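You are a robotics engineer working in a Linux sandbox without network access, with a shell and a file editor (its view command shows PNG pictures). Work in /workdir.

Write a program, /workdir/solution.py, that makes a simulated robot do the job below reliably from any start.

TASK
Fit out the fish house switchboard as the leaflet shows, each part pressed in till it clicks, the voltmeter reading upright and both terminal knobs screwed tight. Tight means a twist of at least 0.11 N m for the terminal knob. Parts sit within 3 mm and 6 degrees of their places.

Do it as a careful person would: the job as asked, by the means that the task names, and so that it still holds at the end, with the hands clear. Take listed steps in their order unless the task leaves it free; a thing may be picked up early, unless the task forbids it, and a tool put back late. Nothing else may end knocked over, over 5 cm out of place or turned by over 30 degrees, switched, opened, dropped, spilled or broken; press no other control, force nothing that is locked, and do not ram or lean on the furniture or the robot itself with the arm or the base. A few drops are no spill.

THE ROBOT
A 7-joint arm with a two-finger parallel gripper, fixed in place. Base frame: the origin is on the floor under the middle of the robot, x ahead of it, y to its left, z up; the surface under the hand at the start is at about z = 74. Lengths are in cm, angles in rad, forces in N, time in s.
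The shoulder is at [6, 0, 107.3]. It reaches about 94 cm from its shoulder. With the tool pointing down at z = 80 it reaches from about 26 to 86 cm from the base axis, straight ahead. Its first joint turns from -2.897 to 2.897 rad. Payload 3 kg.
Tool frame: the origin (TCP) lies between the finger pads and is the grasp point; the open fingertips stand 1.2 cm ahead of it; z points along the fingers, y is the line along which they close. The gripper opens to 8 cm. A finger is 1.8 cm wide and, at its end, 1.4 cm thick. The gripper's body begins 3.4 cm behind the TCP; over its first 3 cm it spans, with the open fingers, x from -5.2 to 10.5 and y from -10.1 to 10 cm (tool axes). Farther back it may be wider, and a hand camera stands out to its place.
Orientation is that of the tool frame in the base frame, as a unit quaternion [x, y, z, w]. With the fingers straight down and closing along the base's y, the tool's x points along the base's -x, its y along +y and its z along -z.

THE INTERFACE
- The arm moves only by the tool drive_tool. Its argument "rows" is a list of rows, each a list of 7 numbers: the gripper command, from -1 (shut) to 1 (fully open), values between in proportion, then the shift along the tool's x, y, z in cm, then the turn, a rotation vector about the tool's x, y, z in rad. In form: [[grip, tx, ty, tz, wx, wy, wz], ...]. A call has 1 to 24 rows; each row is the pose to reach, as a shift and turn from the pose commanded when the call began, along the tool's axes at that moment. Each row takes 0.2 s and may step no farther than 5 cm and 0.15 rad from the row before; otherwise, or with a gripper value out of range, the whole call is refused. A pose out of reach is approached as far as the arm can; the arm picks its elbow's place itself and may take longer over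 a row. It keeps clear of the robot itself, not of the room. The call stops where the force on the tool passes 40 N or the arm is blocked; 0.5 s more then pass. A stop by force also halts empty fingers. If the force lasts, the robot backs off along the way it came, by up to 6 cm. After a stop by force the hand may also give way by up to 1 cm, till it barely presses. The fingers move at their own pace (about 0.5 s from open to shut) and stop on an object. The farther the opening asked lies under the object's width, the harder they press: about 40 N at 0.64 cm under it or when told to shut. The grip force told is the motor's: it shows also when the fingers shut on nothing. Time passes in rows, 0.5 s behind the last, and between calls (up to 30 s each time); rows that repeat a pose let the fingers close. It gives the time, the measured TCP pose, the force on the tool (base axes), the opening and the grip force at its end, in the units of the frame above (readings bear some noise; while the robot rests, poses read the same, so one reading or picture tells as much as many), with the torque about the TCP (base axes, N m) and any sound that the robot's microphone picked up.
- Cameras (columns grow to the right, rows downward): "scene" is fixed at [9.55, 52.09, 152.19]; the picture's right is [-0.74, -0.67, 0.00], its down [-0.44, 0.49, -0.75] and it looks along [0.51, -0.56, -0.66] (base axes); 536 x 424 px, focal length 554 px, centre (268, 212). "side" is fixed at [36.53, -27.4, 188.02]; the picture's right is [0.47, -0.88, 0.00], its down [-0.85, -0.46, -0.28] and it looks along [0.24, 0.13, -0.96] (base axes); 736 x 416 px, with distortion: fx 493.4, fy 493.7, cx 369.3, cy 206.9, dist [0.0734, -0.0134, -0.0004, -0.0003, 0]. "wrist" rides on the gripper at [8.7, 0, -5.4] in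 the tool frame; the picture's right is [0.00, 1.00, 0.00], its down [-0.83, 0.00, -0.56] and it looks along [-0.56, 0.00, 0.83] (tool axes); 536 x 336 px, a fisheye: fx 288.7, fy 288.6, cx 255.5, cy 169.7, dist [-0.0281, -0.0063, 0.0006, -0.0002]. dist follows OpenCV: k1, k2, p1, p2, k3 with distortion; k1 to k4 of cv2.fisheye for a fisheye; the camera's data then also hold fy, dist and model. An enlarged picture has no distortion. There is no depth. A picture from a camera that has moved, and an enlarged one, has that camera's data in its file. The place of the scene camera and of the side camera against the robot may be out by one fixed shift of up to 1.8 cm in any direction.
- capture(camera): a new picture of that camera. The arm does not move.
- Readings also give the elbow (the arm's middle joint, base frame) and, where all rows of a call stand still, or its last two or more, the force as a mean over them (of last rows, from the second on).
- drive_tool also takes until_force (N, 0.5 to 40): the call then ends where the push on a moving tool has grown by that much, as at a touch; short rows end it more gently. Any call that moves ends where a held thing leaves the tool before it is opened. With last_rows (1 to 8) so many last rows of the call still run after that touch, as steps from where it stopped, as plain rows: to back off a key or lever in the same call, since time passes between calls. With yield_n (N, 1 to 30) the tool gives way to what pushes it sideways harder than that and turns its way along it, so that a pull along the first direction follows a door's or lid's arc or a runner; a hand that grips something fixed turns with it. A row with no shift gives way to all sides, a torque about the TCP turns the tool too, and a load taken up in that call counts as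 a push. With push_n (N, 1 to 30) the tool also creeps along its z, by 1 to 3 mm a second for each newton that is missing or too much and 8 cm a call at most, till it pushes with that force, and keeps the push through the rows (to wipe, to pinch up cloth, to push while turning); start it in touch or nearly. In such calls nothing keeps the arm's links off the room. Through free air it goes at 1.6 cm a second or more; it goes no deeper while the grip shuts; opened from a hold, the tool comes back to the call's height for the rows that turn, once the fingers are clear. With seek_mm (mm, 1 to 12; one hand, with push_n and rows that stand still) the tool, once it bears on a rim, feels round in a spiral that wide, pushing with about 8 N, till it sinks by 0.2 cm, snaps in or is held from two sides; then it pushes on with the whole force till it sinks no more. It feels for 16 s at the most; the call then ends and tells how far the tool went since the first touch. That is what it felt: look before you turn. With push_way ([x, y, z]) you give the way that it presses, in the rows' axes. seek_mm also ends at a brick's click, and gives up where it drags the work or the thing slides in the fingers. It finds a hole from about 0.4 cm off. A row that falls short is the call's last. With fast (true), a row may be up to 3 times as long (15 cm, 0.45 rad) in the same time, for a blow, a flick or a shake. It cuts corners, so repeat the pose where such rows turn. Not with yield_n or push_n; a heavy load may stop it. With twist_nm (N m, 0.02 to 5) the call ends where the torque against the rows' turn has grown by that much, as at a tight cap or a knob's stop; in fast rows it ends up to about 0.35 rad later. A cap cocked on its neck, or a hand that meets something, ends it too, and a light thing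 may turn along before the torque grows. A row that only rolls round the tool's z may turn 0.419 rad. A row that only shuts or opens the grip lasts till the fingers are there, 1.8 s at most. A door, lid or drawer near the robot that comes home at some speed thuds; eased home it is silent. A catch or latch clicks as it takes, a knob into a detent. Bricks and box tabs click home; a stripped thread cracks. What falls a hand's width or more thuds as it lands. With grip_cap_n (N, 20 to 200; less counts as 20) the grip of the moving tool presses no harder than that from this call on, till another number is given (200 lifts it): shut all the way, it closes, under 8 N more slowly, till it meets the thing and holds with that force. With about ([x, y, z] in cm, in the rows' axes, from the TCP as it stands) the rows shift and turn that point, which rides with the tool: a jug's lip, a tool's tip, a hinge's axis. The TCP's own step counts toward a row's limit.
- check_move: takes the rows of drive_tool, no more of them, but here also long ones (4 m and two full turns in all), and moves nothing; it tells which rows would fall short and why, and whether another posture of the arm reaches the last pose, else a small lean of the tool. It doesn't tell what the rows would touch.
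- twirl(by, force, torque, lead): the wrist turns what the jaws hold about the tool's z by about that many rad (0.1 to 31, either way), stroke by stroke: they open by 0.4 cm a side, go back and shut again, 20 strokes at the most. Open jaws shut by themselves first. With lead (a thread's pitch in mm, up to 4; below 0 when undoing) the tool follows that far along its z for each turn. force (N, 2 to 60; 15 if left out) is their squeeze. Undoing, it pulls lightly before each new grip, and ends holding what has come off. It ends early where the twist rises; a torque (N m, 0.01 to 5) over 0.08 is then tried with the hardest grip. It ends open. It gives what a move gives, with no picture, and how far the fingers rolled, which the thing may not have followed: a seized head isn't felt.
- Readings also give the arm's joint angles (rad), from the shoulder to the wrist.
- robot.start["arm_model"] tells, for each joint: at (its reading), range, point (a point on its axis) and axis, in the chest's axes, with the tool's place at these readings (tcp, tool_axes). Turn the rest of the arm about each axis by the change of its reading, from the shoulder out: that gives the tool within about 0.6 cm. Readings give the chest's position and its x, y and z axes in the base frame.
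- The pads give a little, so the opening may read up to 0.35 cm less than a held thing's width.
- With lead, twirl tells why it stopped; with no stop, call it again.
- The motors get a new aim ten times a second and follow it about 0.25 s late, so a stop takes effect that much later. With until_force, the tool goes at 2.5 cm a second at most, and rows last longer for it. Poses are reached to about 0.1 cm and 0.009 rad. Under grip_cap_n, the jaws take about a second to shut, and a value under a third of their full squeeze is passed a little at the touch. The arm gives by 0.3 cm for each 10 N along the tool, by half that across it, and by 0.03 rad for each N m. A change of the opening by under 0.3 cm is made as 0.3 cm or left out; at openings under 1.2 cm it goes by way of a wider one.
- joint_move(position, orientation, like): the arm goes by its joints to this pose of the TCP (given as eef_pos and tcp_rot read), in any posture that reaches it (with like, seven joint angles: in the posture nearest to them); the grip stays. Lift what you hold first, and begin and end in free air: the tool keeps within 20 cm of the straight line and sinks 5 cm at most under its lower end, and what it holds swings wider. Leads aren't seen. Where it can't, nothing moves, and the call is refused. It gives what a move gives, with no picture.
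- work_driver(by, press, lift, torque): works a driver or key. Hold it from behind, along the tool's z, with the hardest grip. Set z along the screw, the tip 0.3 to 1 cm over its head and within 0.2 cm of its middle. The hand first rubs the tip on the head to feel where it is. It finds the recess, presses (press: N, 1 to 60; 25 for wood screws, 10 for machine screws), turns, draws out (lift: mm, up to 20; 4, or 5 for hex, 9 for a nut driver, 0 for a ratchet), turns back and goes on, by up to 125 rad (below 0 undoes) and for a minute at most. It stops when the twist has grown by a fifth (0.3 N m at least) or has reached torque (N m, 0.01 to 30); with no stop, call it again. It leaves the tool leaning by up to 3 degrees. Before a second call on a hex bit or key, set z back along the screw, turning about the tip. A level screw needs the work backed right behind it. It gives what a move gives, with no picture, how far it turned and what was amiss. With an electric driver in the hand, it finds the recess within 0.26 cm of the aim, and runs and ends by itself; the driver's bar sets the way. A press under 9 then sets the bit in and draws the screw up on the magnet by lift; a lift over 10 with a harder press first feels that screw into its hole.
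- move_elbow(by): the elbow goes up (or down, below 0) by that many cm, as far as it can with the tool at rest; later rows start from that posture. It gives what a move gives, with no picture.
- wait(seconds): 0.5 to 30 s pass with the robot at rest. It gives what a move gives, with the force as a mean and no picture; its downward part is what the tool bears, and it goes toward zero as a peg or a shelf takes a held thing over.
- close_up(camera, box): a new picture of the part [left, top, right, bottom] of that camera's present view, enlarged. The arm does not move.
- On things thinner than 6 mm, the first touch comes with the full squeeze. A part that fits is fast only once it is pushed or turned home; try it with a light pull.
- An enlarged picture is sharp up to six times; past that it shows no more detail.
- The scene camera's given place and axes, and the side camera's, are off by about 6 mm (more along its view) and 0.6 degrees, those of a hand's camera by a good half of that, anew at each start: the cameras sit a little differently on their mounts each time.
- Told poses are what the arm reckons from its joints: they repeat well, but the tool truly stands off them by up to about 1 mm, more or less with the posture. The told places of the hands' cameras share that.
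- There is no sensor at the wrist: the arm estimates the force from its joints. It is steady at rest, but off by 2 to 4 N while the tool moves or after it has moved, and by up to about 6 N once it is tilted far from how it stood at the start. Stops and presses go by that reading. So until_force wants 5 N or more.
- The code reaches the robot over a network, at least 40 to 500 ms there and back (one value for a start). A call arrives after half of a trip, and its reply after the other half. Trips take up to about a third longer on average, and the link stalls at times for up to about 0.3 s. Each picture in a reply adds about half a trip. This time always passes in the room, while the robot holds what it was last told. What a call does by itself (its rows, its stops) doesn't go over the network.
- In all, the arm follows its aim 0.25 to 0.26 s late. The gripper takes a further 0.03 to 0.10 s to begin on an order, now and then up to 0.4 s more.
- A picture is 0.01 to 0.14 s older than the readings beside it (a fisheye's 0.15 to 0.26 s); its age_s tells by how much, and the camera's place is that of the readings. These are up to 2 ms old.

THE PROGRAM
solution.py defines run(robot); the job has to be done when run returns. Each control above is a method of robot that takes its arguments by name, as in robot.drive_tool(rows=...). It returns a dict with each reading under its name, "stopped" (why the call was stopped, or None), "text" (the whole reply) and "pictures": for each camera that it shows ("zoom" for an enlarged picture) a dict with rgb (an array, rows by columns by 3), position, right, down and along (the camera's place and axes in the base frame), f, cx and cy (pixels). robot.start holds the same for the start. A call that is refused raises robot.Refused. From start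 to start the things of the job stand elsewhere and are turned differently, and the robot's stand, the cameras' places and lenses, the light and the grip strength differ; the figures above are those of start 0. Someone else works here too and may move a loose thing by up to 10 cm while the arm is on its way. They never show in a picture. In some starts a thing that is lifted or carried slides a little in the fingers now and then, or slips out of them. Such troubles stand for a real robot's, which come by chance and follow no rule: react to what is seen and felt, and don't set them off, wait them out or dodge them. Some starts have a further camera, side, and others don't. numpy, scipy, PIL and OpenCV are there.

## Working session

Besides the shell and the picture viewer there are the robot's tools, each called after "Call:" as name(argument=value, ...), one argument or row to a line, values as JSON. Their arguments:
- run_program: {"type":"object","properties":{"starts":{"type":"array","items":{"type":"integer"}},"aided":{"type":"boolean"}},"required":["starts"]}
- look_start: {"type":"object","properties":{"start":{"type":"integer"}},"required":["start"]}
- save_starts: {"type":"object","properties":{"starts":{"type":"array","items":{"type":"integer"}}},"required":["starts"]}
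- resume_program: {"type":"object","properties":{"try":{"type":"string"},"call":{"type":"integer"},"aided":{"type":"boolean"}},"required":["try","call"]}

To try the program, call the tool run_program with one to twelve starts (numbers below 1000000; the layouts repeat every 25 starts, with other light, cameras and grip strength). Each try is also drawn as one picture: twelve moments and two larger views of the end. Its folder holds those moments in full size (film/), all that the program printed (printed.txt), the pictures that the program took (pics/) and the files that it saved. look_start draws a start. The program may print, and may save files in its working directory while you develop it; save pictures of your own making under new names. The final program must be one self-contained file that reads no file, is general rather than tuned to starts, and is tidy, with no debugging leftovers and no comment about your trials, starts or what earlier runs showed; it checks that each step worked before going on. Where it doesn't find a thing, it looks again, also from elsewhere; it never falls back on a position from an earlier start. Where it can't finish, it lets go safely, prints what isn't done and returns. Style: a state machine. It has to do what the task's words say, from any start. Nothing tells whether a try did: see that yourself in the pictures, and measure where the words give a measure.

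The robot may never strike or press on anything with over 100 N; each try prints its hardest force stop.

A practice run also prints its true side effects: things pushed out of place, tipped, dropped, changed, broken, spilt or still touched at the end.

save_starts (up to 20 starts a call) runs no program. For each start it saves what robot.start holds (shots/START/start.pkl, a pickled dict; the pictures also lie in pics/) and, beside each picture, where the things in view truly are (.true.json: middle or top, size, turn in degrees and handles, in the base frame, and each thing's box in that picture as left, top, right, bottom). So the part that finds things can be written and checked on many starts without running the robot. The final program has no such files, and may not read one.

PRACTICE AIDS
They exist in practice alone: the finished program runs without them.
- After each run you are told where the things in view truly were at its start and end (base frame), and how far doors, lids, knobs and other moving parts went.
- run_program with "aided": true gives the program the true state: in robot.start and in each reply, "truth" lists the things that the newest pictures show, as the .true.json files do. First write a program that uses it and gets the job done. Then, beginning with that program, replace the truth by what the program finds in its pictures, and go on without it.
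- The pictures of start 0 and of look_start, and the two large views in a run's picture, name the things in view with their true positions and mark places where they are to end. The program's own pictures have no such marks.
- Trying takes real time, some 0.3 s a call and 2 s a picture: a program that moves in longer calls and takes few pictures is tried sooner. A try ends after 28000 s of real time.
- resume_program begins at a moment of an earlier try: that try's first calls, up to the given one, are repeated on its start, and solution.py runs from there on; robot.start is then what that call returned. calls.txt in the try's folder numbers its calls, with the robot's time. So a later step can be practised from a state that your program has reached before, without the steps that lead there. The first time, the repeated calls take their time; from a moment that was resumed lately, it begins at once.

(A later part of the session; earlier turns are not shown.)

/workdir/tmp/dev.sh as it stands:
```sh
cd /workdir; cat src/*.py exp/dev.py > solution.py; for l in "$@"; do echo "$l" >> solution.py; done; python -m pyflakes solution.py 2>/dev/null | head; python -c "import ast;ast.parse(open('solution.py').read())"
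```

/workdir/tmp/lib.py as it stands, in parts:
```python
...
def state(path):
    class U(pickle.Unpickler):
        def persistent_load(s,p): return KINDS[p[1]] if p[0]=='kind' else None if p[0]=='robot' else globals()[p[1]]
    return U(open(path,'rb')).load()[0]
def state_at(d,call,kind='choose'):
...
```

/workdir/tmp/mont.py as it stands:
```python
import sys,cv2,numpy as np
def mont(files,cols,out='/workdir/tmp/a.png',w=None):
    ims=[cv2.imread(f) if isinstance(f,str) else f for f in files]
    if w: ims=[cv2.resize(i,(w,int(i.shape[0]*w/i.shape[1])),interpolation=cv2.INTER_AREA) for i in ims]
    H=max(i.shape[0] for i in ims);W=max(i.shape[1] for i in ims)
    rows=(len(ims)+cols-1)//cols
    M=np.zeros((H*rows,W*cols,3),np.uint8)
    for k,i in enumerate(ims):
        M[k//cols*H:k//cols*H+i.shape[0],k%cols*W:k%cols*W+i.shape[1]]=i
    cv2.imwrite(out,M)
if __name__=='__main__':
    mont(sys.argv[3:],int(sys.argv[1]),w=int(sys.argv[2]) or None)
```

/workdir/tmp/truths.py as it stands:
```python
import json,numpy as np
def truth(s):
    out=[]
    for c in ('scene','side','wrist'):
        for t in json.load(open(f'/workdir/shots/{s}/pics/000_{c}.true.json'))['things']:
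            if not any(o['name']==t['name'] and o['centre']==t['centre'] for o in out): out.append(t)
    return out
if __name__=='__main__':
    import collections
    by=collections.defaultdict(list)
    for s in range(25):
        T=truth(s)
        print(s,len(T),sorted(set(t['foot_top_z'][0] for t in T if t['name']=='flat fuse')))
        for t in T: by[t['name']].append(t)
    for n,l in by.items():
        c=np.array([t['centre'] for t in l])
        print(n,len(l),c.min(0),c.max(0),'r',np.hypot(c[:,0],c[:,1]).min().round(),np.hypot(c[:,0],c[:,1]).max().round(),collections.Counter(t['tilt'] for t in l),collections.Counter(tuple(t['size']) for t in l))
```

```bash
cd /workdir && sed -i "s/    return U(open(path,'rb')).load()\[0\]/    j=U(open(path,'rb')).load()[0]\n    if j.planner: j.planner.__dict__.setdefault('tried',[])\n    return j/" tmp/lib.py && sh tmp/dev.sh
```

```text
(no output)
```

Call:
run_program(
  starts=[37,45,36,48,44,34,40,42,43,47,49,26],
)

```text
start 37: the program ran to its end; ended at 1448 s after 840 calls; force stops 1, the hardest at 40 N; side effects: none; picture: runs/035_start37/film.png
truly, at the start (base frame, cm): flat fuse middle [58.4, -20.3, 74.2], turned 125.0 degrees; flat fuse middle [68.3, -20.4, 74.2], turned 102.0 degrees; flat fuse middle [79.5, -9.4, 74.2], turned 114.0 degrees; flat fuse middle [48.9, -42.0, 74.2], turned 46.0 degrees; flat fuse middle [46.9, -9.3, 74.2], turned -109.0 degrees; flat fuse middle [74.4, -38.0, 74.2], turned -73.0 degrees; fuse cover middle [71.7, -28.3, 75.2], turned -165.0 degrees; cube relay middle [43.0, 7.6, 75.4], turned -40.0 degrees; cube relay middle [51.9, 8.4, 75.4], turned -89.0 degrees; rocker switch middle [37.4, 22.9, 75.2], turned -34.0 degrees; rocker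 switch middle [63.5, 29.4, 75.2], turned 150.0 degrees; rocker switch middle [44.9, 0.1, 75.2], turned -115.0 degrees; voltmeter middle [90.1, 27.5, 75.8], turned 91.0 degrees; usb charger middle [62.5, 18.8, 75.8], turned 3.0 degrees; power outlet middle [78.2, -3.2, 75.8], turned 154.0 degrees; dome lamp middle [68.3, 41.4, 75.7], turned 101.0 degrees
truly, at the end (base frame, cm): flat fuse middle [61.0, -12.6, 79.9], turned -90.0 degrees; flat fuse middle [63.6, -12.6, 79.9], turned -90.0 degrees; flat fuse middle [58.4, -12.6, 79.9], turned -90.0 degrees; flat fuse middle [63.6, -10.1, 79.9], turned -90.0 degrees; flat fuse middle [58.4, -10.1, 79.9], turned -90.0 degrees; flat fuse middle [61.0, -10.1, 79.9], turned -90.0 degrees; fuse cover middle [61.0, -11.3, 80.0], turned -90.0 degrees; cube relay middle [64.0, 9.5, 80.3], turned -90.0 degrees; cube relay middle [64.0, 3.8, 80.4], turned -90.0 degrees; rocker switch middle [58.0, 9.5, 78.1], turned -90.0 degrees; rocker switch middle [58.0, 3.8, 78.1], turned 90.0 degrees; rocker switch middle [58.0, -1.9, 78.1], turned -90.0 degrees; voltmeter middle [69.8, 9.5, 77.7], turned -90.0 degrees; usb charger middle [69.8, 3.8, 77.7], turned -90.0 degrees; power outlet middle [69.8, -1.9, 77.7], turned 154.0 degrees; dome lamp middle [64.0, -1.9, 78.2], turned 41.0 degrees
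3[1]3[2]2[3]3[4]3[5]3[6]1[7]1[8]1[9]2[10]1[11]1[12]2[13]2[14]3[15]2[16]2[17]3[18]
calls 840 pics 107 t 1448.0 cpu 67 real 1388

start 45: the program ran to its end; ended at 1511 s after 1004 calls; force stops 0; side effects: none; picture: runs/035_start45/film.png
truly, at the start (base frame, cm): flat fuse middle [81.2, 10.0, 74.2], turned -8.0 degrees; flat fuse middle [78.7, 4.9, 74.2], turned 20.0 degrees; flat fuse middle [45.6, -1.3, 74.2], turned 10.0 degrees; flat fuse middle [47.2, 18.4, 74.2], turned 141.0 degrees; flat fuse middle [52.9, 10.6, 74.2], turned 95.0 degrees; flat fuse middle [83.8, 24.0, 74.2], turned 4.0 degrees; fuse cover middle [77.2, -21.5, 75.2], turned 34.0 degrees; cube relay middle [58.6, 60.5, 75.4], turned -81.0 degrees; cube relay middle [82.9, 33.2, 75.4], turned -3.0 degrees; rocker switch middle [51.9, 24.2, 75.2], turned -82.0 degrees; rocker switch middle [65.3, 56.8, 75.2], turned 24.0 degrees; rocker switch middle [59.0, 66.0, 75.2], turned -111.0 degrees; voltmeter middle [44.0, 29.6, 75.8], turned -25.0 degrees; usb charger middle [57.0, 41.5, 75.8], turned -126.0 degrees; power outlet middle [57.1, 48.1, 75.8], turned -109.0 degrees; dome lamp middle [73.4, 45.5, 75.7], turned 154.0 degrees
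truly, at the end (base frame, cm): flat fuse middle [66.0, 12.5, 79.9], turned -90.0 degrees; flat fuse middle [68.6, 12.5, 79.9], turned -90.0 degrees; flat fuse middle [66.0, 15.0, 79.9], turned -90.0 degrees; flat fuse middle [68.6, 15.0, 79.9], turned -90.0 degrees; flat fuse middle [63.4, 15.0, 79.9], turned -90.0 degrees; flat fuse middle [63.4, 12.5, 79.9], turned -90.0 degrees; fuse cover middle [66.0, 13.7, 80.0], turned 90.0 degrees; cube relay middle [69.0, 34.5, 80.3], turned -90.0 degrees; cube relay middle [69.0, 28.8, 80.3], turned -90.0 degrees; rocker switch middle [63.0, 34.5, 78.1], turned -90.0 degrees; rocker switch middle [63.0, 28.8, 78.1], turned 90.0 degrees; rocker switch middle [31.0, 54.7, 75.2], turned 145.0 degrees; voltmeter middle [74.8, 34.5, 77.7], turned -90.0 degrees; usb charger middle [74.8, 28.8, 77.7], turned -91.0 degrees; power outlet middle [74.8, 23.1, 77.7], turned -147.0 degrees; dome lamp middle [69.0, 23.1, 78.2], turned 118.0 degrees
3[1]3[2]3[3]3[4]3[5]3[6]1[7]2[8]1[9]1[10]1[11]1[12]3[13]3[14]3[15]3[16]APPROACH>SURVEY@792 2[17]1CARRY>RECOVER@846 RECOVER>SURVEY@846 11CARRY>RECOVER@1002 RECOVER>FINISH@1002 NF
calls 1004 pics 112 t 1510.5 cpu 65 real 1446

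start 36: the program ran to its end; ended at 1540 s after 854 calls; force stops 0; side effects: none; picture: runs/035_start36/film.png
truly, at the start (base frame, cm): flat fuse middle [77.4, -35.1, 74.2], turned 28.0 degrees; flat fuse middle [50.4, 4.8, 74.2], turned 2.0 degrees; flat fuse middle [48.9, 12.2, 74.2], turned -8.0 degrees; flat fuse middle [78.3, -1.6, 74.2], turned -136.0 degrees; flat fuse middle [49.4, -8.9, 74.2], turned 79.0 degrees; flat fuse middle [68.8, -20.9, 74.2], turned -15.0 degrees; fuse cover middle [66.5, -31.6, 75.2], turned 71.0 degrees; cube relay middle [55.9, 40.9, 75.4], turned -45.0 degrees; cube relay middle [60.0, 23.5, 75.4], turned -79.0 degrees; rocker switch middle [71.9, 41.4, 75.2], turned 165.0 degrees; rocker switch middle [66.0, 23.0, 75.2], turned 82.0 degrees; rocker switch middle [41.5, 14.8, 75.2], turned 76.0 degrees; voltmeter middle [87.3, 31.9, 75.8], turned -79.0 degrees; usb charger middle [77.9, 15.8, 75.8], turned -56.0 degrees; power outlet middle [77.2, 8.9, 75.8], turned -126.0 degrees; dome lamp middle [80.3, 30.2, 75.7], turned -22.0 degrees
truly, at the end (base frame, cm): flat fuse middle [63.6, -10.1, 79.9], turned -90.0 degrees; flat fuse middle [63.6, -12.6, 79.9], turned -90.0 degrees; flat fuse middle [58.4, -12.6, 79.9], turned -90.0 degrees; flat fuse middle [61.0, -12.6, 79.9], turned -90.0 degrees; flat fuse middle [58.4, -10.1, 79.9], turned -90.0 degrees; flat fuse middle [61.0, -10.1, 79.9], turned -90.0 degrees; fuse cover middle [61.0, -11.3, 80.0], turned 90.0 degrees; cube relay middle [64.0, 3.8, 80.3], turned -90.0 degrees; cube relay middle [64.0, 9.5, 80.3], turned -90.0 degrees; rocker switch middle [58.0, 9.5, 78.1], turned 90.0 degrees; rocker switch middle [58.0, 3.8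, 78.1], turned 90.0 degrees; rocker switch middle [58.0, -1.9, 78.1], turned 90.0 degrees; voltmeter middle [69.8, 9.5, 77.7], turned -90.0 degrees; usb charger middle [69.8, 3.8, 77.7], turned -87.0 degrees; power outlet middle [69.8, -1.9, 77.7], turned -122.0 degrees; dome lamp middle [64.0, -1.9, 78.2], turned -43.0 degrees
3[1]3[2]3[3]1SET_DOWN>RECOVER@249 RECOVER>SURVEY@249 2[4]3[5]3[6]1[7]1[8]2[9]2[10]1[11]1[12]2[13]2[14]2[15]3[16]3[17]2[18]
calls 854 pics 104 t 1539.4 cpu 66 real 1421

start 48: the program ran to its end; ended at 1933 s after 1215 calls; force stops 1, the hardest at 40 N; side effects: none; picture: runs/035_start48/film.png
truly, at the start (base frame, cm): flat fuse middle [58.3, -58.6, 74.2], turned 72.0 degrees; flat fuse middle [35.7, -39.6, 74.2], turned -72.0 degrees; flat fuse middle [39.0, -78.1, 74.2], turned -159.0 degrees; flat fuse middle [72.3, -42.2, 74.2], turned 20.0 degrees; flat fuse middle [45.6, -53.9, 74.2], turned 159.0 degrees; flat fuse middle [42.5, -62.2, 74.2], turned 90.0 degrees; fuse cover middle [50.5, -65.8, 75.2], turned 5.0 degrees; cube relay middle [75.8, -6.9, 75.4], turned 104.0 degrees; cube relay middle [48.3, -17.3, 75.4], turned -153.0 degrees; rocker switch middle [45.2, -29.3, 75.2], turned 64.0 degrees; rocker switch middle [79.7, -19.0, 75.2], turned 130.0 degrees; rocker switch middle [71.5, -18.2, 75.2], turned -73.0 degrees; voltmeter middle [87.5, -8.2, 75.8], turned -46.0 degrees; usb charger middle [55.3, -9.0, 75.8], turned 143.0 degrees; power outlet middle [88.6, -24.7, 75.8], turned 121.0 degrees; dome lamp middle [77.9, -30.2, 75.7], turned 75.0 degrees
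truly, at the end (base frame, cm): flat fuse middle [48.4, -45.0, 79.9], turned -135.0 degrees; flat fuse middle [50.2, -46.8, 79.9], turned -135.0 degrees; flat fuse middle [46.5, -43.1, 79.9], turned -135.0 degrees; flat fuse middle [52.0, -45.0, 79.9], turned -135.0 degrees; flat fuse middle [48.3, -41.3, 79.9], turned 45.0 degrees; flat fuse middle [50.1, -43.2, 79.9], turned -135.0 degrees; fuse cover middle [49.3, -44.1, 80.0], turned 45.0 degrees; cube relay middle [62.1, -35.5, 80.3], turned 45.0 degrees; cube relay middle [66.1, -31.5, 80.4], turned -135.0 degrees; rocker switch middle [60.3, 9.3, 75.6], turned -21.0 degrees; rocker switch middle [79.7, -19.0, 75.2], turned 130.0 degrees; rocker switch middle [71.5, -18.2, 75.2], turned -73.0 degrees; voltmeter middle [70.2, -35.6, 77.7], turned -135.0 degrees; usb charger middle [66.2, -39.6, 77.7], turned 45.0 degrees; power outlet middle [62.2, -43.6, 77.7], turned 80.0 degrees; dome lamp middle [58.1, -39.5, 78.2], turned 65.0 degrees
3[1]3[2]3[3]2STAND_IN_RACK>PUT_BACK@287 1SET_DOWN>SURVEY@296 3[4]3INSERT>PUT_BACK@436 2INSERT>PUT_BACK@476 2INSERT>PUT_BACK@516 2INSERT>PUT_BACK@557 4[5]3[6]1[7]1[8]1[9]2[10]1[11]2[12]3[13]2[14]1CARRY>RECOVER@972 RECOVER>SURVEY@972 1CARRY>RECOVER@985 RECOVER>SURVEY@985 3[15]2CARRY>RECOVER@1068 RECOVER>SURVEY@1068 2CARRY>RECOVER@1095 RECOVER>SURVEY@1095 8CHOOSE>FINISH@1213 NF . .
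calls 1215 pics 128 t 1932.9 cpu 70 real 1747

start 44: the program ran to its end; ended at 1524 s after 984 calls; force stops 0; side effects: none; picture: runs/035_start44/film.png
truly, at the start (base frame, cm): flat fuse middle [55.6, 28.8, 74.2], turned 60.0 degrees; flat fuse middle [71.3, 4.2, 74.2], turned -53.0 degrees; flat fuse middle [68.1, -3.8, 74.2], turned 109.0 degrees; flat fuse middle [48.4, -11.9, 74.2], turned -23.0 degrees; flat fuse middle [50.3, 26.2, 74.2], turned 33.0 degrees; flat fuse middle [50.0, 20.2, 74.2], turned 61.0 degrees; fuse cover middle [84.3, 4.8, 75.2], turned -34.0 degrees; cube relay middle [40.4, 40.1, 75.4], turned 121.0 degrees; cube relay middle [46.3, 64.3, 75.4], turned -129.0 degrees; rocker switch middle [57.4, 47.1, 75.2], turned 109.0 degrees; rocker switch middle [47.9, 56.3, 75.2], turned 63.0 degrees; rocker switch middle [57.1, 23.5, 75.2], turned 165.0 degrees; voltmeter middle [85.0, 32.2, 75.8], turned 23.0 degrees; usb charger middle [73.0, 51.1, 75.8], turned -140.0 degrees; power outlet middle [60.0, 66.9, 75.8], turned -151.0 degrees; dome lamp middle [63.1, 54.8, 75.7], turned 90.0 degrees
truly, at the end (base frame, cm): flat fuse middle [66.0, 17.4, 79.9], turned -90.0 degrees; flat fuse middle [63.4, 20.0, 79.9], turned -90.0 degrees; flat fuse middle [66.0, 19.9, 79.9], turned -90.0 degrees; flat fuse middle [68.6, 20.0, 79.9], turned -90.0 degrees; flat fuse middle [68.6, 17.5, 79.9], turned -90.0 degrees; flat fuse middle [63.4, 17.5, 79.9], turned -90.0 degrees; fuse cover middle [66.0, 18.7, 80.0], turned -90.0 degrees; cube relay middle [69.0, 39.5, 80.3], turned 90.0 degrees; cube relay middle [69.0, 33.8, 80.3], turned 90.0 degrees; rocker switch middle [63.0, 39.5, 78.1], turned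 90.0 degrees; rocker switch middle [63.0, 33.8, 78.1], turned -90.0 degrees; rocker switch middle [63.0, 28.1, 78.1], turned 90.0 degrees; voltmeter middle [74.8, 39.5, 77.7], turned -90.0 degrees; usb charger middle [74.8, 33.8, 77.7], turned -90.0 degrees; power outlet middle [74.8, 28.1, 77.7], turned 59.0 degrees; dome lamp middle [69.0, 28.1, 78.2], turned -136.0 degrees
2[1]3[2]3[3]3[4]3[5]3[6]1[7]1[8]1[9]2[10]2[11]2CARRY>RECOVER@562 RECOVER>SURVEY@562 3[12]2[13]2[14]3[15]4CARRY>RECOVER@827 RECOVER>SURVEY@827 2[16]3[17]3[18]
calls 984 pics 114 t 1524.1 cpu 66 real 1433

start 34: the program ran to its end; ended at 1421 s after 884 calls; force stops 0; side effects: none; picture: runs/035_start34/film.png
truly, at the start (base frame, cm): flat fuse middle [62.8, -53.7, 74.2], turned 152.0 degrees; flat fuse middle [68.8, -43.7, 74.2], turned 54.0 degrees; flat fuse middle [52.7, -27.9, 74.2], turned -154.0 degrees; flat fuse middle [42.1, -41.1, 74.2], turned -105.0 degrees; flat fuse middle [39.9, -17.1, 74.2], turned -85.0 degrees; flat fuse middle [80.9, -10.4, 74.2], turned 145.0 degrees; fuse cover middle [76.8, -37.6, 75.2], turned -36.0 degrees; cube relay middle [56.0, 10.2, 75.4], turned -104.0 degrees; cube relay middle [80.5, 23.7, 75.4], turned -77.0 degrees; rocker switch middle [53.3, 23.6, 75.2], turned 140.0 degrees; rocker switch middle [40.0, -6.1, 75.2], turned -115.0 degrees; rocker switch middle [44.0, -11.9, 75.2], turned 117.0 degrees; voltmeter middle [50.4, 14.1, 75.8], turned 75.0 degrees; usb charger middle [68.8, 8.3, 75.8], turned 109.0 degrees; power outlet middle [49.7, -2.3, 75.8], turned 63.0 degrees; dome lamp middle [63.6, 18.6, 75.7], turned -145.0 degrees
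truly, at the end (base frame, cm): flat fuse middle [61.0, -22.6, 79.9], turned 90.0 degrees; flat fuse middle [58.4, -20.1, 79.9], turned 90.0 degrees; flat fuse middle [61.0, -20.1, 79.9], turned 90.0 degrees; flat fuse middle [63.6, -20.0, 79.9], turned 90.0 degrees; flat fuse middle [63.6, -22.6, 80.0], turned 90.0 degrees; flat fuse middle [58.4, -22.6, 79.9], turned 90.0 degrees; fuse cover middle [61.0, -21.3, 80.0], turned -90.0 degrees; cube relay middle [64.0, -0.5, 80.3], turned -90.0 degrees; cube relay middle [64.0, -6.2, 80.3], turned -90.0 degrees; rocker switch middle [58.0, -0.5, 78.1], turned 90.0 degrees; rocker switch middle [58.0, -6.2, 78.1], turned -90.0 degrees; rocker switch middle [58.0, -11.9, 78.1], turned 90.0 degrees; voltmeter middle [69.8, -0.5, 77.7], turned -90.0 degrees; usb charger middle [69.8, -6.2, 77.7], turned 90.0 degrees; power outlet middle [69.8, -11.9, 77.7], turned 59.0 degrees; dome lamp middle [64.0, -11.9, 78.2], turned 96.0 degrees
3[1]3[2]3[3]3[4]3[5]3[6]2[7]1[8]1[9]1[10]1[11]2[12]2[13]2[14]3[15]2[16]3[17]3[18]
calls 882 pics 112 t 1420.8 cpu 69 real 1382

start 40: the program ran to its end; ended at 1513 s after 915 calls; force stops 0; side effects: none; picture: runs/035_start40/film.png
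truly, at the start (base frame, cm): flat fuse middle [68.7, -13.7, 74.2], turned 15.0 degrees; flat fuse middle [89.2, 4.4, 74.2], turned 12.0 degrees; flat fuse middle [50.6, 17.7, 74.2], turned -84.0 degrees; flat fuse middle [71.9, -4.2, 74.2], turned 91.0 degrees; flat fuse middle [51.7, 7.0, 74.2], turned -97.0 degrees; flat fuse middle [73.5, -10.6, 74.2], turned -32.0 degrees; fuse cover middle [84.1, -9.5, 75.2], turned 75.0 degrees; cube relay middle [62.0, 43.4, 75.4], turned 167.0 degrees; cube relay middle [55.7, 43.8, 75.4], turned -29.0 degrees; rocker switch middle [51.8, 35.4, 75.2], turned -169.0 degrees; rocker switch middle [42.2, 43.7, 75.2], turned 34.0 degrees; rocker switch middle [57.3, 66.7, 75.2], turned -28.0 degrees; voltmeter middle [83.2, 10.5, 75.8], turned -38.0 degrees; usb charger middle [83.0, 36.1, 75.8], turned 117.0 degrees; power outlet middle [69.0, 51.1, 75.8], turned -133.0 degrees; dome lamp middle [66.8, 63.2, 75.7], turned -46.0 degrees
truly, at the end (base frame, cm): flat fuse middle [68.6, 15.0, 79.9], turned -90.0 degrees; flat fuse middle [63.4, 15.0, 79.9], turned -90.0 degrees; flat fuse middle [66.0, 14.9, 79.9], turned -90.0 degrees; flat fuse middle [66.0, 12.4, 79.9], turned -90.0 degrees; flat fuse middle [68.6, 12.5, 79.9], turned -90.0 degrees; flat fuse middle [63.4, 12.5, 79.9], turned -90.0 degrees; fuse cover middle [66.0, 13.7, 80.0], turned 90.0 degrees; cube relay middle [69.0, 28.8, 80.3], turned 90.0 degrees; cube relay middle [69.0, 34.5, 80.3], turned -90.0 degrees; rocker switch middle [63.0, 34.5, 78.1], turned 90.0 degrees; rocker switch middle [63.0, 28.8, 78.1], turned -90.0 degrees; rocker switch middle [63.0, 23.1, 78.1], turned -90.0 degrees; voltmeter middle [74.8, 34.5, 77.7], turned -90.0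 degrees; usb charger middle [74.8, 28.8, 77.7], turned 90.0 degrees; power outlet middle [74.8, 23.1, 77.7], turned -176.0 degrees; dome lamp middle [69.0, 23.1, 78.2], turned -152.0 degrees
3[1]3[2]3[3]3[4]1APPROACH>SURVEY@299 3[5]3[6]1[7]1[8]1[9]1[10]2[11]2[12]3[13]2[14]3[15]3[16]3[17]3[18]
calls 915 pics 100 t 1513.1 cpu 58 real 1419

start 42: the program ran to its end; ended at 1576 s after 872 calls; force stops 2, the hardest at 40 N; side effects: none; picture: runs/035_start42/film.png
truly, at the start (base frame, cm): flat fuse middle [39.3, -45.1, 74.2], turned 70.0 degrees; flat fuse middle [43.5, 0.4, 74.2], turned 16.0 degrees; flat fuse middle [77.5, -20.8, 74.2], turned 110.0 degrees; flat fuse middle [69.1, -37.2, 74.2], turned -171.0 degrees; flat fuse middle [61.2, -37.5, 74.2], turned 156.0 degrees; flat fuse middle [63.5, -51.4, 74.2], turned -35.0 degrees; fuse cover middle [78.8, -41.3, 75.2], turned 101.0 degrees; cube relay middle [59.3, 10.6, 75.4], turned -151.0 degrees; cube relay middle [49.6, -17.3, 75.4], turned -135.0 degrees; rocker switch middle [53.8, 19.2, 75.2], turned -134.0 degrees; rocker switch middle [39.0, 12.3, 75.2], turned 28.0 degrees; rocker switch middle [56.8, 33.0, 75.2], turned 13.0 degrees; voltmeter middle [82.6, 22.1, 75.8], turned 30.0 degrees; usb charger middle [30.6, 12.1, 75.8], turned -93.0 degrees; power outlet middle [69.6, 11.4, 75.8], turned -81.0 degrees; dome lamp middle [61.4, 21.8, 75.7], turned -134.0 degrees
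truly, at the end (base frame, cm): flat fuse middle [63.6, -20.1, 79.9], turned 90.0 degrees; flat fuse middle [58.4, -20.0, 79.9], turned 90.0 degrees; flat fuse middle [58.4, -22.5, 79.9], turned 90.0 degrees; flat fuse middle [61.0, -22.6, 79.9], turned 90.0 degrees; flat fuse middle [63.6, -22.6, 79.9], turned 90.0 degrees; flat fuse middle [61.0, -20.0, 79.9], turned 90.0 degrees; fuse cover middle [61.0, -21.3, 80.0], turned 90.0 degrees; cube relay middle [64.0, -0.4, 80.4], turned -90.0 degrees; cube relay middle [64.0, -6.2, 80.3], turned -90.0 degrees; rocker switch middle [58.0, -0.5, 78.1], turned -90.0 degrees; rocker switch middle [58.0, -6.2, 78.1], turned -90.0 degrees; rocker switch middle [58.0, -11.9, 78.1], turned -90.0 degrees; voltmeter middle [69.8, -0.5, 77.7], turned -90.0 degrees; usb charger middle [69.8, -6.2, 77.7], turned -90.0 degrees; power outlet middle [69.8, -11.9, 77.7], turned -123.0 degrees; dome lamp middle [64.0, -11.9, 78.2], turned -135.0 degrees
2[1]3[2]3[3]3[4]3[5]3[6]2[7]2[8]1[9]1[10]2[11]1[12]2[13]2[14]3[15]2[16]3[17]3[18]
calls 872 pics 108 t 1576.0 cpu 63 real 1454

start 43: the program ran to its end; ended at 1543 s after 872 calls; force stops 2, the hardest at 40 N; side effects: none; picture: runs/035_start43/film.png
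truly, at the start (base frame, cm): flat fuse middle [44.6, -3.3, 74.2], turned -135.0 degrees; flat fuse middle [64.9, -23.1, 74.2], turned -114.0 degrees; flat fuse middle [43.7, -19.4, 74.2], turned 89.0 degrees; flat fuse middle [75.5, -30.1, 74.2], turned 100.0 degrees; flat fuse middle [79.7, -20.3, 74.2], turned -134.0 degrees; flat fuse middle [77.1, -9.9, 74.2], turned -95.0 degrees; fuse cover middle [66.1, -43.6, 75.2], turned 105.0 degrees; cube relay middle [79.1, -4.2, 75.4], turned 41.0 degrees; cube relay middle [39.6, 30.4, 75.4], turned 7.0 degrees; rocker switch middle [47.1, 19.4, 75.2], turned -158.0 degrees; rocker switch middle [53.6, 26.8, 75.2], turned -37.0 degrees; rocker switch middle [83.9, 33.9, 75.2], turned -152.0 degrees; voltmeter middle [73.2, 33.7, 75.8], turned -93.0 degrees; usb charger middle [55.1, 20.0, 75.8], turned -81.0 degrees; power outlet middle [80.4, 14.9, 75.8], turned 20.0 degrees; dome lamp middle [73.5, 22.5, 75.7], turned 128.0 degrees
truly, at the end (base frame, cm): flat fuse middle [61.0, -12.6, 79.9], turned -90.0 degrees; flat fuse middle [63.6, -12.6, 79.9], turned -90.0 degrees; flat fuse middle [61.0, -10.1, 79.9], turned -90.0 degrees; flat fuse middle [63.6, -10.1, 79.9], turned -90.0 degrees; flat fuse middle [58.4, -10.1, 79.9], turned -90.0 degrees; flat fuse middle [58.4, -12.6, 79.9], turned -90.0 degrees; fuse cover middle [61.0, -11.3, 80.0], turned 90.0 degrees; cube relay middle [64.0, 3.8, 80.3], turned -90.0 degrees; cube relay middle [64.0, 9.5, 80.3], turned -90.0 degrees; rocker switch middle [58.0, 9.5, 78.1], turned 90.0 degrees; rocker switch middle [58.0, 3.8, 78.1], turned -90.0 degrees; rocker switch middle [58.0, -1.9, 78.1], turned 90.0 degrees; voltmeter middle [69.8, 9.5, 77.7],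 turned -90.0 degrees; usb charger middle [69.8, 3.8, 77.7], turned -90.0 degrees; power outlet middle [69.8, -1.9, 77.7], turned 18.0 degrees; dome lamp middle [64.0, -1.9, 78.2], turned 144.0 degrees
3[1]3[2]2[3]3[4]3[5]3[6]1[7]2[8]1[9]1[10]1[11]1[12]3[13]3[14]3[15]3[16]2[17]3[18]
calls 872 pics 105 t 1543.2 cpu 64 real 1445

start 47: the program ran to its end; ended at 1518 s after 883 calls; force stops 0; side effects: none; picture: runs/035_start47/film.png
truly, at the start (base frame, cm): flat fuse middle [43.6, -22.0, 74.2], turned -35.0 degrees; flat fuse middle [60.3, -30.6, 74.2], turned 152.0 degrees; flat fuse middle [43.8, -13.1, 74.2], turned -10.0 degrees; flat fuse middle [70.0, -24.0, 74.2], turned 109.0 degrees; flat fuse middle [82.2, -25.0, 74.2], turned -114.0 degrees; flat fuse middle [72.0, -17.9, 74.2], turned -27.0 degrees; fuse cover middle [35.2, -3.4, 75.2], turned 179.0 degrees; cube relay middle [48.6, 36.0, 75.4], turned 26.0 degrees; cube relay middle [79.7, 25.2, 75.4], turned -21.0 degrees; rocker switch middle [49.7, 11.4, 75.2], turned 97.0 degrees; rocker switch middle [58.4, 41.4, 75.2], turned 173.0 degrees; rocker switch middle [48.6, 0.3, 75.2], turned -167.0 degrees; voltmeter middle [85.2, 37.0, 75.8], turned -41.0 degrees; usb charger middle [67.4, 39.5, 75.8], turned -61.0 degrees; power outlet middle [73.6, 30.5, 75.8], turned -149.0 degrees; dome lamp middle [80.0, 11.1, 75.7], turned -45.0 degrees
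truly, at the end (base frame, cm): flat fuse middle [63.6, 0.0, 79.9], turned -90.0 degrees; flat fuse middle [63.6, -2.5, 79.9], turned -90.0 degrees; flat fuse middle [58.4, -2.6, 80.0], turned -90.0 degrees; flat fuse middle [61.0, -2.5, 79.9], turned -90.0 degrees; flat fuse middle [58.4, 0.0, 79.9], turned -90.0 degrees; flat fuse middle [61.0, -0.1, 79.9], turned -90.0 degrees; fuse cover middle [61.0, -1.3, 80.0], turned -90.0 degrees; cube relay middle [64.0, 19.5, 80.3], turned -90.0 degrees; cube relay middle [64.0, 13.8, 80.3], turned -90.0 degrees; rocker switch middle [58.0, 19.5, 78.1], turned 90.0 degrees; rocker switch middle [58.0, 13.8, 78.1], turned 90.0 degrees; rocker switch middle [58.0, 8.1, 78.1], turned 90.0 degrees; voltmeter middle [69.8, 19.5, 77.7], turned -90.0 degrees; usb charger middle [69.8, 13.8, 77.7], turned -90.0 degrees; power outlet middle [69.8, 8.1, 77.7], turned -155.0 degrees; dome lamp middle [64.0, 8.1, 78.2], turned -106.0 degrees
2[1]3[2]3[3]3[4]3[5]3[6]2[7]1[8]1[9]2[10]1[11]1[12]3[13]3[14]3[15]3[16]2[17]3[18]
calls 883 pics 99 t 1517.8 cpu 54 real 1418

start 49: the program ran to its end; ended at 1392 s after 886 calls; force stops 0; side effects: none; picture: runs/035_start49/film.png
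truly, at the start (base frame, cm): flat fuse middle [81.8, -21.0, 74.2], turned 98.0 degrees; flat fuse middle [66.2, -29.7, 74.2], turned 172.0 degrees; flat fuse middle [49.7, 10.1, 74.2], turned 94.0 degrees; flat fuse middle [53.6, 0.8, 74.2], turned 96.0 degrees; flat fuse middle [51.8, -8.9, 74.2], turned -50.0 degrees; flat fuse middle [73.6, -12.8, 74.2], turned -103.0 degrees; fuse cover middle [81.8, -10.9, 75.2], turned -160.0 degrees; cube relay middle [85.6, 25.8, 75.4], turned -27.0 degrees; cube relay middle [55.8, 33.7, 75.4], turned 123.0 degrees; rocker switch middle [55.3, 18.2, 75.2], turned -47.0 degrees; rocker switch middle [76.2, 32.6, 75.2], turned -132.0 degrees; rocker switch middle [68.7, 44.4, 75.2], turned 141.0 degrees; voltmeter middle [84.3, 19.9, 75.8], turned 174.0 degrees; usb charger middle [47.7, 50.5, 75.8], turned 8.0 degrees; power outlet middle [62.6, 34.6, 75.8], turned -39.0 degrees; dome lamp middle [82.7, 44.1, 75.7], turned 54.0 degrees
truly, at the end (base frame, cm): flat fuse middle [68.6, 4.9, 79.9], turned -90.0 degrees; flat fuse middle [68.6, 2.4, 79.9], turned -90.0 degrees; flat fuse middle [66.0, 4.9, 79.9], turned -90.0 degrees; flat fuse middle [66.0, 2.5, 79.9], turned -90.0 degrees; flat fuse middle [63.4, 5.0, 79.9], turned -90.0 degrees; flat fuse middle [63.4, 2.5, 79.9], turned -90.0 degrees; fuse cover middle [66.0, 3.7, 80.0], turned -90.0 degrees; cube relay middle [69.0, 18.8, 80.3], turned -90.0 degrees; cube relay middle [69.0, 24.5, 80.3], turned 90.0 degrees; rocker switch middle [63.0, 24.5, 78.1], turned -90.0 degrees; rocker switch middle [63.0, 18.8, 78.1], turned -90.0 degrees; rocker switch middle [63.0, 13.1, 78.1], turned 90.0 degrees; voltmeter middle [74.8, 24.5, 77.7], turned -90.0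 degrees; usb charger middle [74.8, 18.8, 77.7], turned -90.0 degrees; power outlet middle [74.8, 13.1, 77.7], turned -35.0 degrees; dome lamp middle [69.0, 13.1, 78.2], turned -55.0 degrees
3[1]2[2]3[3]3[4]2[5]3[6]1[7]2[8]APPROACH>SURVEY@438 1[9]2[10]1[11]1[12]3[13]3[14]3[15]3[16]3[17]2[18]
calls 886 pics 103 t 1392.0 cpu 61 real 1321

start 26: the program ran to its end; ended at 1169 s after 666 calls; force stops 1, the hardest at 40 N; side effects: none; picture: runs/035_start26/film.png
truly, at the start (base frame, cm): flat fuse middle [60.1, -34.9, 74.2], turned 24.0 degrees; flat fuse middle [67.1, -10.4, 74.2], turned -131.0 degrees; flat fuse middle [47.9, -9.9, 74.2], turned -61.0 degrees; flat fuse middle [76.5, -1.5, 74.2], turned 57.0 degrees; flat fuse middle [48.1, 6.5, 74.2], turned -35.0 degrees; flat fuse middle [74.1, -13.4, 74.2], turned -121.0 degrees; fuse cover middle [46.0, -1.8, 75.2], turned 21.0 degrees; cube relay middle [35.5, 27.1, 75.4], turned -123.0 degrees; cube relay middle [48.6, 11.4, 75.4], turned 24.0 degrees; rocker switch middle [73.1, 47.9, 75.2], turned -75.0 degrees; rocker switch middle [73.0, 30.0, 75.2], turned 4.0 degrees; rocker switch middle [48.5, 17.0, 75.2], turned 9.0 degrees; voltmeter middle [80.3, 39.6, 75.8], turned 154.0 degrees; usb charger middle [42.8, 35.1, 75.8], turned 167.0 degrees; power outlet middle [52.6, 32.0, 75.8], turned -92.0 degrees; dome lamp middle [76.7, 10.1, 75.7], turned 99.0 degrees
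truly, at the end (base frame, cm): flat fuse middle [63.6, -0.1, 79.9], turned -90.0 degrees; flat fuse middle [63.6, -2.5, 79.9], turned -90.0 degrees; flat fuse middle [61.0, -0.1, 79.9], turned -90.0 degrees; flat fuse middle [61.0, -2.5, 79.9], turned -90.0 degrees; flat fuse middle [58.4, 0.0, 79.9], turned -90.0 degrees; flat fuse middle [58.4, -2.6, 80.0], turned -90.0 degrees; fuse cover middle [61.0, -1.3, 80.0], turned 90.0 degrees; cube relay middle [35.5, 27.1, 75.4], turned -123.0 degrees; cube relay middle [48.6, 11.4, 75.4], turned 24.0 degrees; rocker switch middle [73.1, 47.9, 75.2], turned -75.0 degrees; rocker switch middle [73.0, 30.0, 75.2], turned 4.0 degrees; rocker switch middle [48.5, 17.0, 75.2], turned 9.0 degrees; voltmeter middle [80.3, 39.6, 75.8], turned 154.0 degrees; usb charger middle [42.8, 35.1, 75.8], turned 167.0 degrees; power outlet middle [52.6, 32.0, 75.8], turned -92.0 degrees; dome lamp middle [76.7, 10.1, 75.7], turned 99.0 degrees
3[1]3[2]GRASP>SURVEY@189 3[3]3[4]3[5]3[6]2[7]1[8]2CARRY>RECOVER@519 RECOVER>SURVEY@519 9CHOOSE>FINISH@664 NF . . . . . . . . .
calls 666 pics 86 t 1168.4 cpu 57 real 1103
```

```bash
cd /workdir; for s in 45 48 26; do echo == $s; grep -E ">>|STATE|->" runs/035_start$s/log.txt | grep -vE "recognise|look_again" | cut -c1-130 | tail -18; done
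```

```text
== 45
  >> 16 blue rocker [65.31 56.8  75.27] sl83 y-156 -> bench [44.09 43.03 76.06] tilt -24 width 3.47
  >> 16 blue rocker [58.91 53.91 75.28] sl83 y-158 -> bench [44.09 43.03 76.06] tilt -24 width 3.47
  >> 16 blue rocker [44.09 43.03 75.71] sl0 y-158 -> board [63.09 28.83 78.47] tilt 0 width 2.44
    probe -> True [-0.04  0.06  0.75]
    press -> CHECK
  >> 17 red rocker [59.05 66.03 75.28] sl83 y69 -> bench [52.04 47.37 75.32] tilt -24 width 3.47
  >> 17 red rocker [60.58 70.15 75.71] sl180 y46 -> bench [44.1  59.03 75.37] tilt 44 width None
  >> 17 red rocker [44.1  59.03 75.71] sl180 y46 -> bench [44.1  51.03 75.37] tilt 0 width 3.47
  >> 17 red rocker [43.95 58.94 75.73] sl180 y30 -> bench [44.1  51.03 75.37] tilt 0 width 3.47
  >> 17 red rocker [44.1  51.03 75.71] sl180 y30 -> bench [44.09 43.03 75.37] tilt 0 width 3.47
  >> 17 red rocker [44.09 43.03 75.71] sl180 y30 -> bench [48.09 35.03 75.37] tilt 0 width 3.47
  >> 17 red rocker [48.09 35.03 75.71] sl180 y30 -> bench [48.09 27.03 75.37] tilt 0 width 3.47
  >> 17 red rocker [48.09 27.03 75.71] sl180 y30 -> bench [52.08 19.03 75.37] tilt 0 width 3.47
  >> 17 red rocker [52.08 19.03 75.71] sl180 y0 -> bench [56.09 43.03 75.37] tilt 0 width 3.47
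  >> 17 red rocker [56.09 43.03 75.71] sl180 y0 -> bench [56.1  51.03 75.37] tilt 0 width 3.47
  >> 17 red rocker [56.1  51.03 75.71] sl180 y0 -> bench [36.09 43.04 75.37] tilt 0 width 3.47
  >> 17 red rocker [36.09 43.04 75.71] sl180 y0 -> bench [36.1  51.04 75.37] tilt 0 width 3.47
  >> 17 red rocker [36.1  51.04 75.71] sl180 y0 -> bench [36.1  59.04 75.37] tilt 0 width 3.47
== 48
  >> 14 relay [ 77.85 -11.02  75.34] sl90 y-38 -> bench [70.8  -7.52 75.34] tilt 0 width 2.8
  >> 14 relay [79.57 -9.7  75.35] sl90 y-54 -> bench [76.73 -1.39 75.34] tilt 0 width 2.8
  >> 14 relay [77.14 -1.95 75.34] sl90 y-54 -> bench [77.15 -7.61 75.04] tilt -24 width 2.8
  >> 14 relay [77.15 -7.61 75.74] sl0 y36 -> board [ 62.21 -35.36  79.55] tilt -0 width 2.8
    probe -> True [0.04 0.01 0.57]
    press -> CHECK
  >> 15 green rocker [ 45.39 -29.19  75.14] sl83 y-116 -> bench [ 60.04 -13.61  75.18] tilt 0 width 3.47
  >> 15 green rocker [ 60.19 -13.3   75.14] sl83 y-116 -> bench [ 54.54 -18.97  75.92] tilt -24 width 3.47
  >> 15 green rocker [ 58.02 -18.    75.59] sl180 y158 -> bench [ 54.54 -18.97  75.23] tilt 18 width 2.44
  >> 15 green rocker [ 54.54 -18.97  75.58] sl180 y158 -> bench [ 48.9  -24.64  75.23] tilt 24 width 2.44
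  >> 15 green rocker [ 55.98 -18.41  75.58] sl180 y159 -> bench [ 68.67 -10.46  75.23] tilt 18 width 2.44
  >> 15 green rocker [ 68.67 -10.46  75.58] sl180 y159 -> bench [63.   -4.81 75.23] tilt 0 width 2.44
  >> 15 green rocker [63.   -4.81 75.58] sl180 y159 -> bench [71.48 -1.96 75.23] tilt 0 width 2.44
  >> 15 green rocker [71.48 -1.96 75.58] sl180 y159 -> bench [77.15 -7.61 75.23] tilt 0 width 2.44
  >> 15 green rocker [77.15 -7.61 75.58] sl180 y159 -> bench [77.13  3.7  75.23] tilt 0 width 2.44
  >> 15 green rocker [77.13  3.7  75.58] sl180 y159 -> bench [65.81  3.68 75.23] tilt 0 width 2.44
  >> 15 green rocker [65.81  3.68 75.58] sl180 y159 -> bench [57.33  0.84 75.23] tilt 0 width 2.44
  >> 15 green rocker [57.33  0.84 75.58] sl180 y159 -> bench [60.15  9.33 75.23] tilt 0 width 2.44
== 26
  >> 6 fuse cover [63.01 36.1  75.17] sl0 y51 -> board [61.03 -1.2  78.74] tilt -0 width 5.66
    probe -> True [ 0.   -0.05  0.09]
    press -> CHECK
  >> 7 red knob [ 67.48 -20.49  74.86] sl0 y1 -> board [70.22  1.3  78.94] tilt 0 width 2.0
    probe -> True [-0.03 -0.01  0.57]
  >> 8 black knob [ 83.63 -22.84  74.86] sl0 y-3 -> bench [ 75.03 -19.89  73.97] tilt -6 width 2.0
  >> 8 black knob [ 75.03 -19.89  74.86] sl0 y-3 -> board [70.23 -3.7  78.93] tilt -0 width 2.0
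  >> 8 black knob [ 74.19 -26.12  74.97] sl90 y-166 -> bench [ 71.9  -27.67  74.97] tilt 0 width 2.0
  >> 8 black knob [ 71.04 -27.89  74.97] sl90 y-166 -> bench [ 67.9  -19.67  74.97] tilt 0 width 2.0
  >> 8 black knob [ 67.03 -19.9   74.97] sl90 y-166 -> bench [ 63.9  -27.68  74.97] tilt 0 width 2.0
  >> 8 black knob [ 63.04 -27.9   74.97] sl90 y-166 -> bench [ 55.9  -31.68  74.97] tilt 0 width 2.0
  >> 8 black knob [ 63.24 -28.48  74.96] sl90 y-165 -> bench [ 55.9  -31.67  74.97] tilt 0 width 2.0
  >> 8 black knob [ 55.04 -31.9   74.97] sl90 y-165 -> bench [ 47.9  -27.68  74.97] tilt 0 width 2.0
  >> 8 black knob [ 47.04 -27.9   74.97] sl90 y-165 -> bench [ 47.9  -35.67  74.97] tilt 0 width 2.0
  >> 8 black knob [ 47.04 -35.9   74.97] sl90 y-165 -> bench [ 55.91 -39.67  74.97] tilt 0 width 2.0
  >> 8 black knob [ 47.25 -36.52  74.95] sl90 y-166 -> bench [ 55.91 -39.68  74.97] tilt 0 width 2.0
  >> 8 black knob [ 55.04 -39.9   74.97] sl90 y-166 -> bench [ 63.91 -35.68  74.97] tilt 0 width 2.0
  >> 8 black knob [ 63.04 -35.9   74.97] sl90 y-166 -> bench [ 63.91 -43.68  74.97] tilt 0 width 2.0
```

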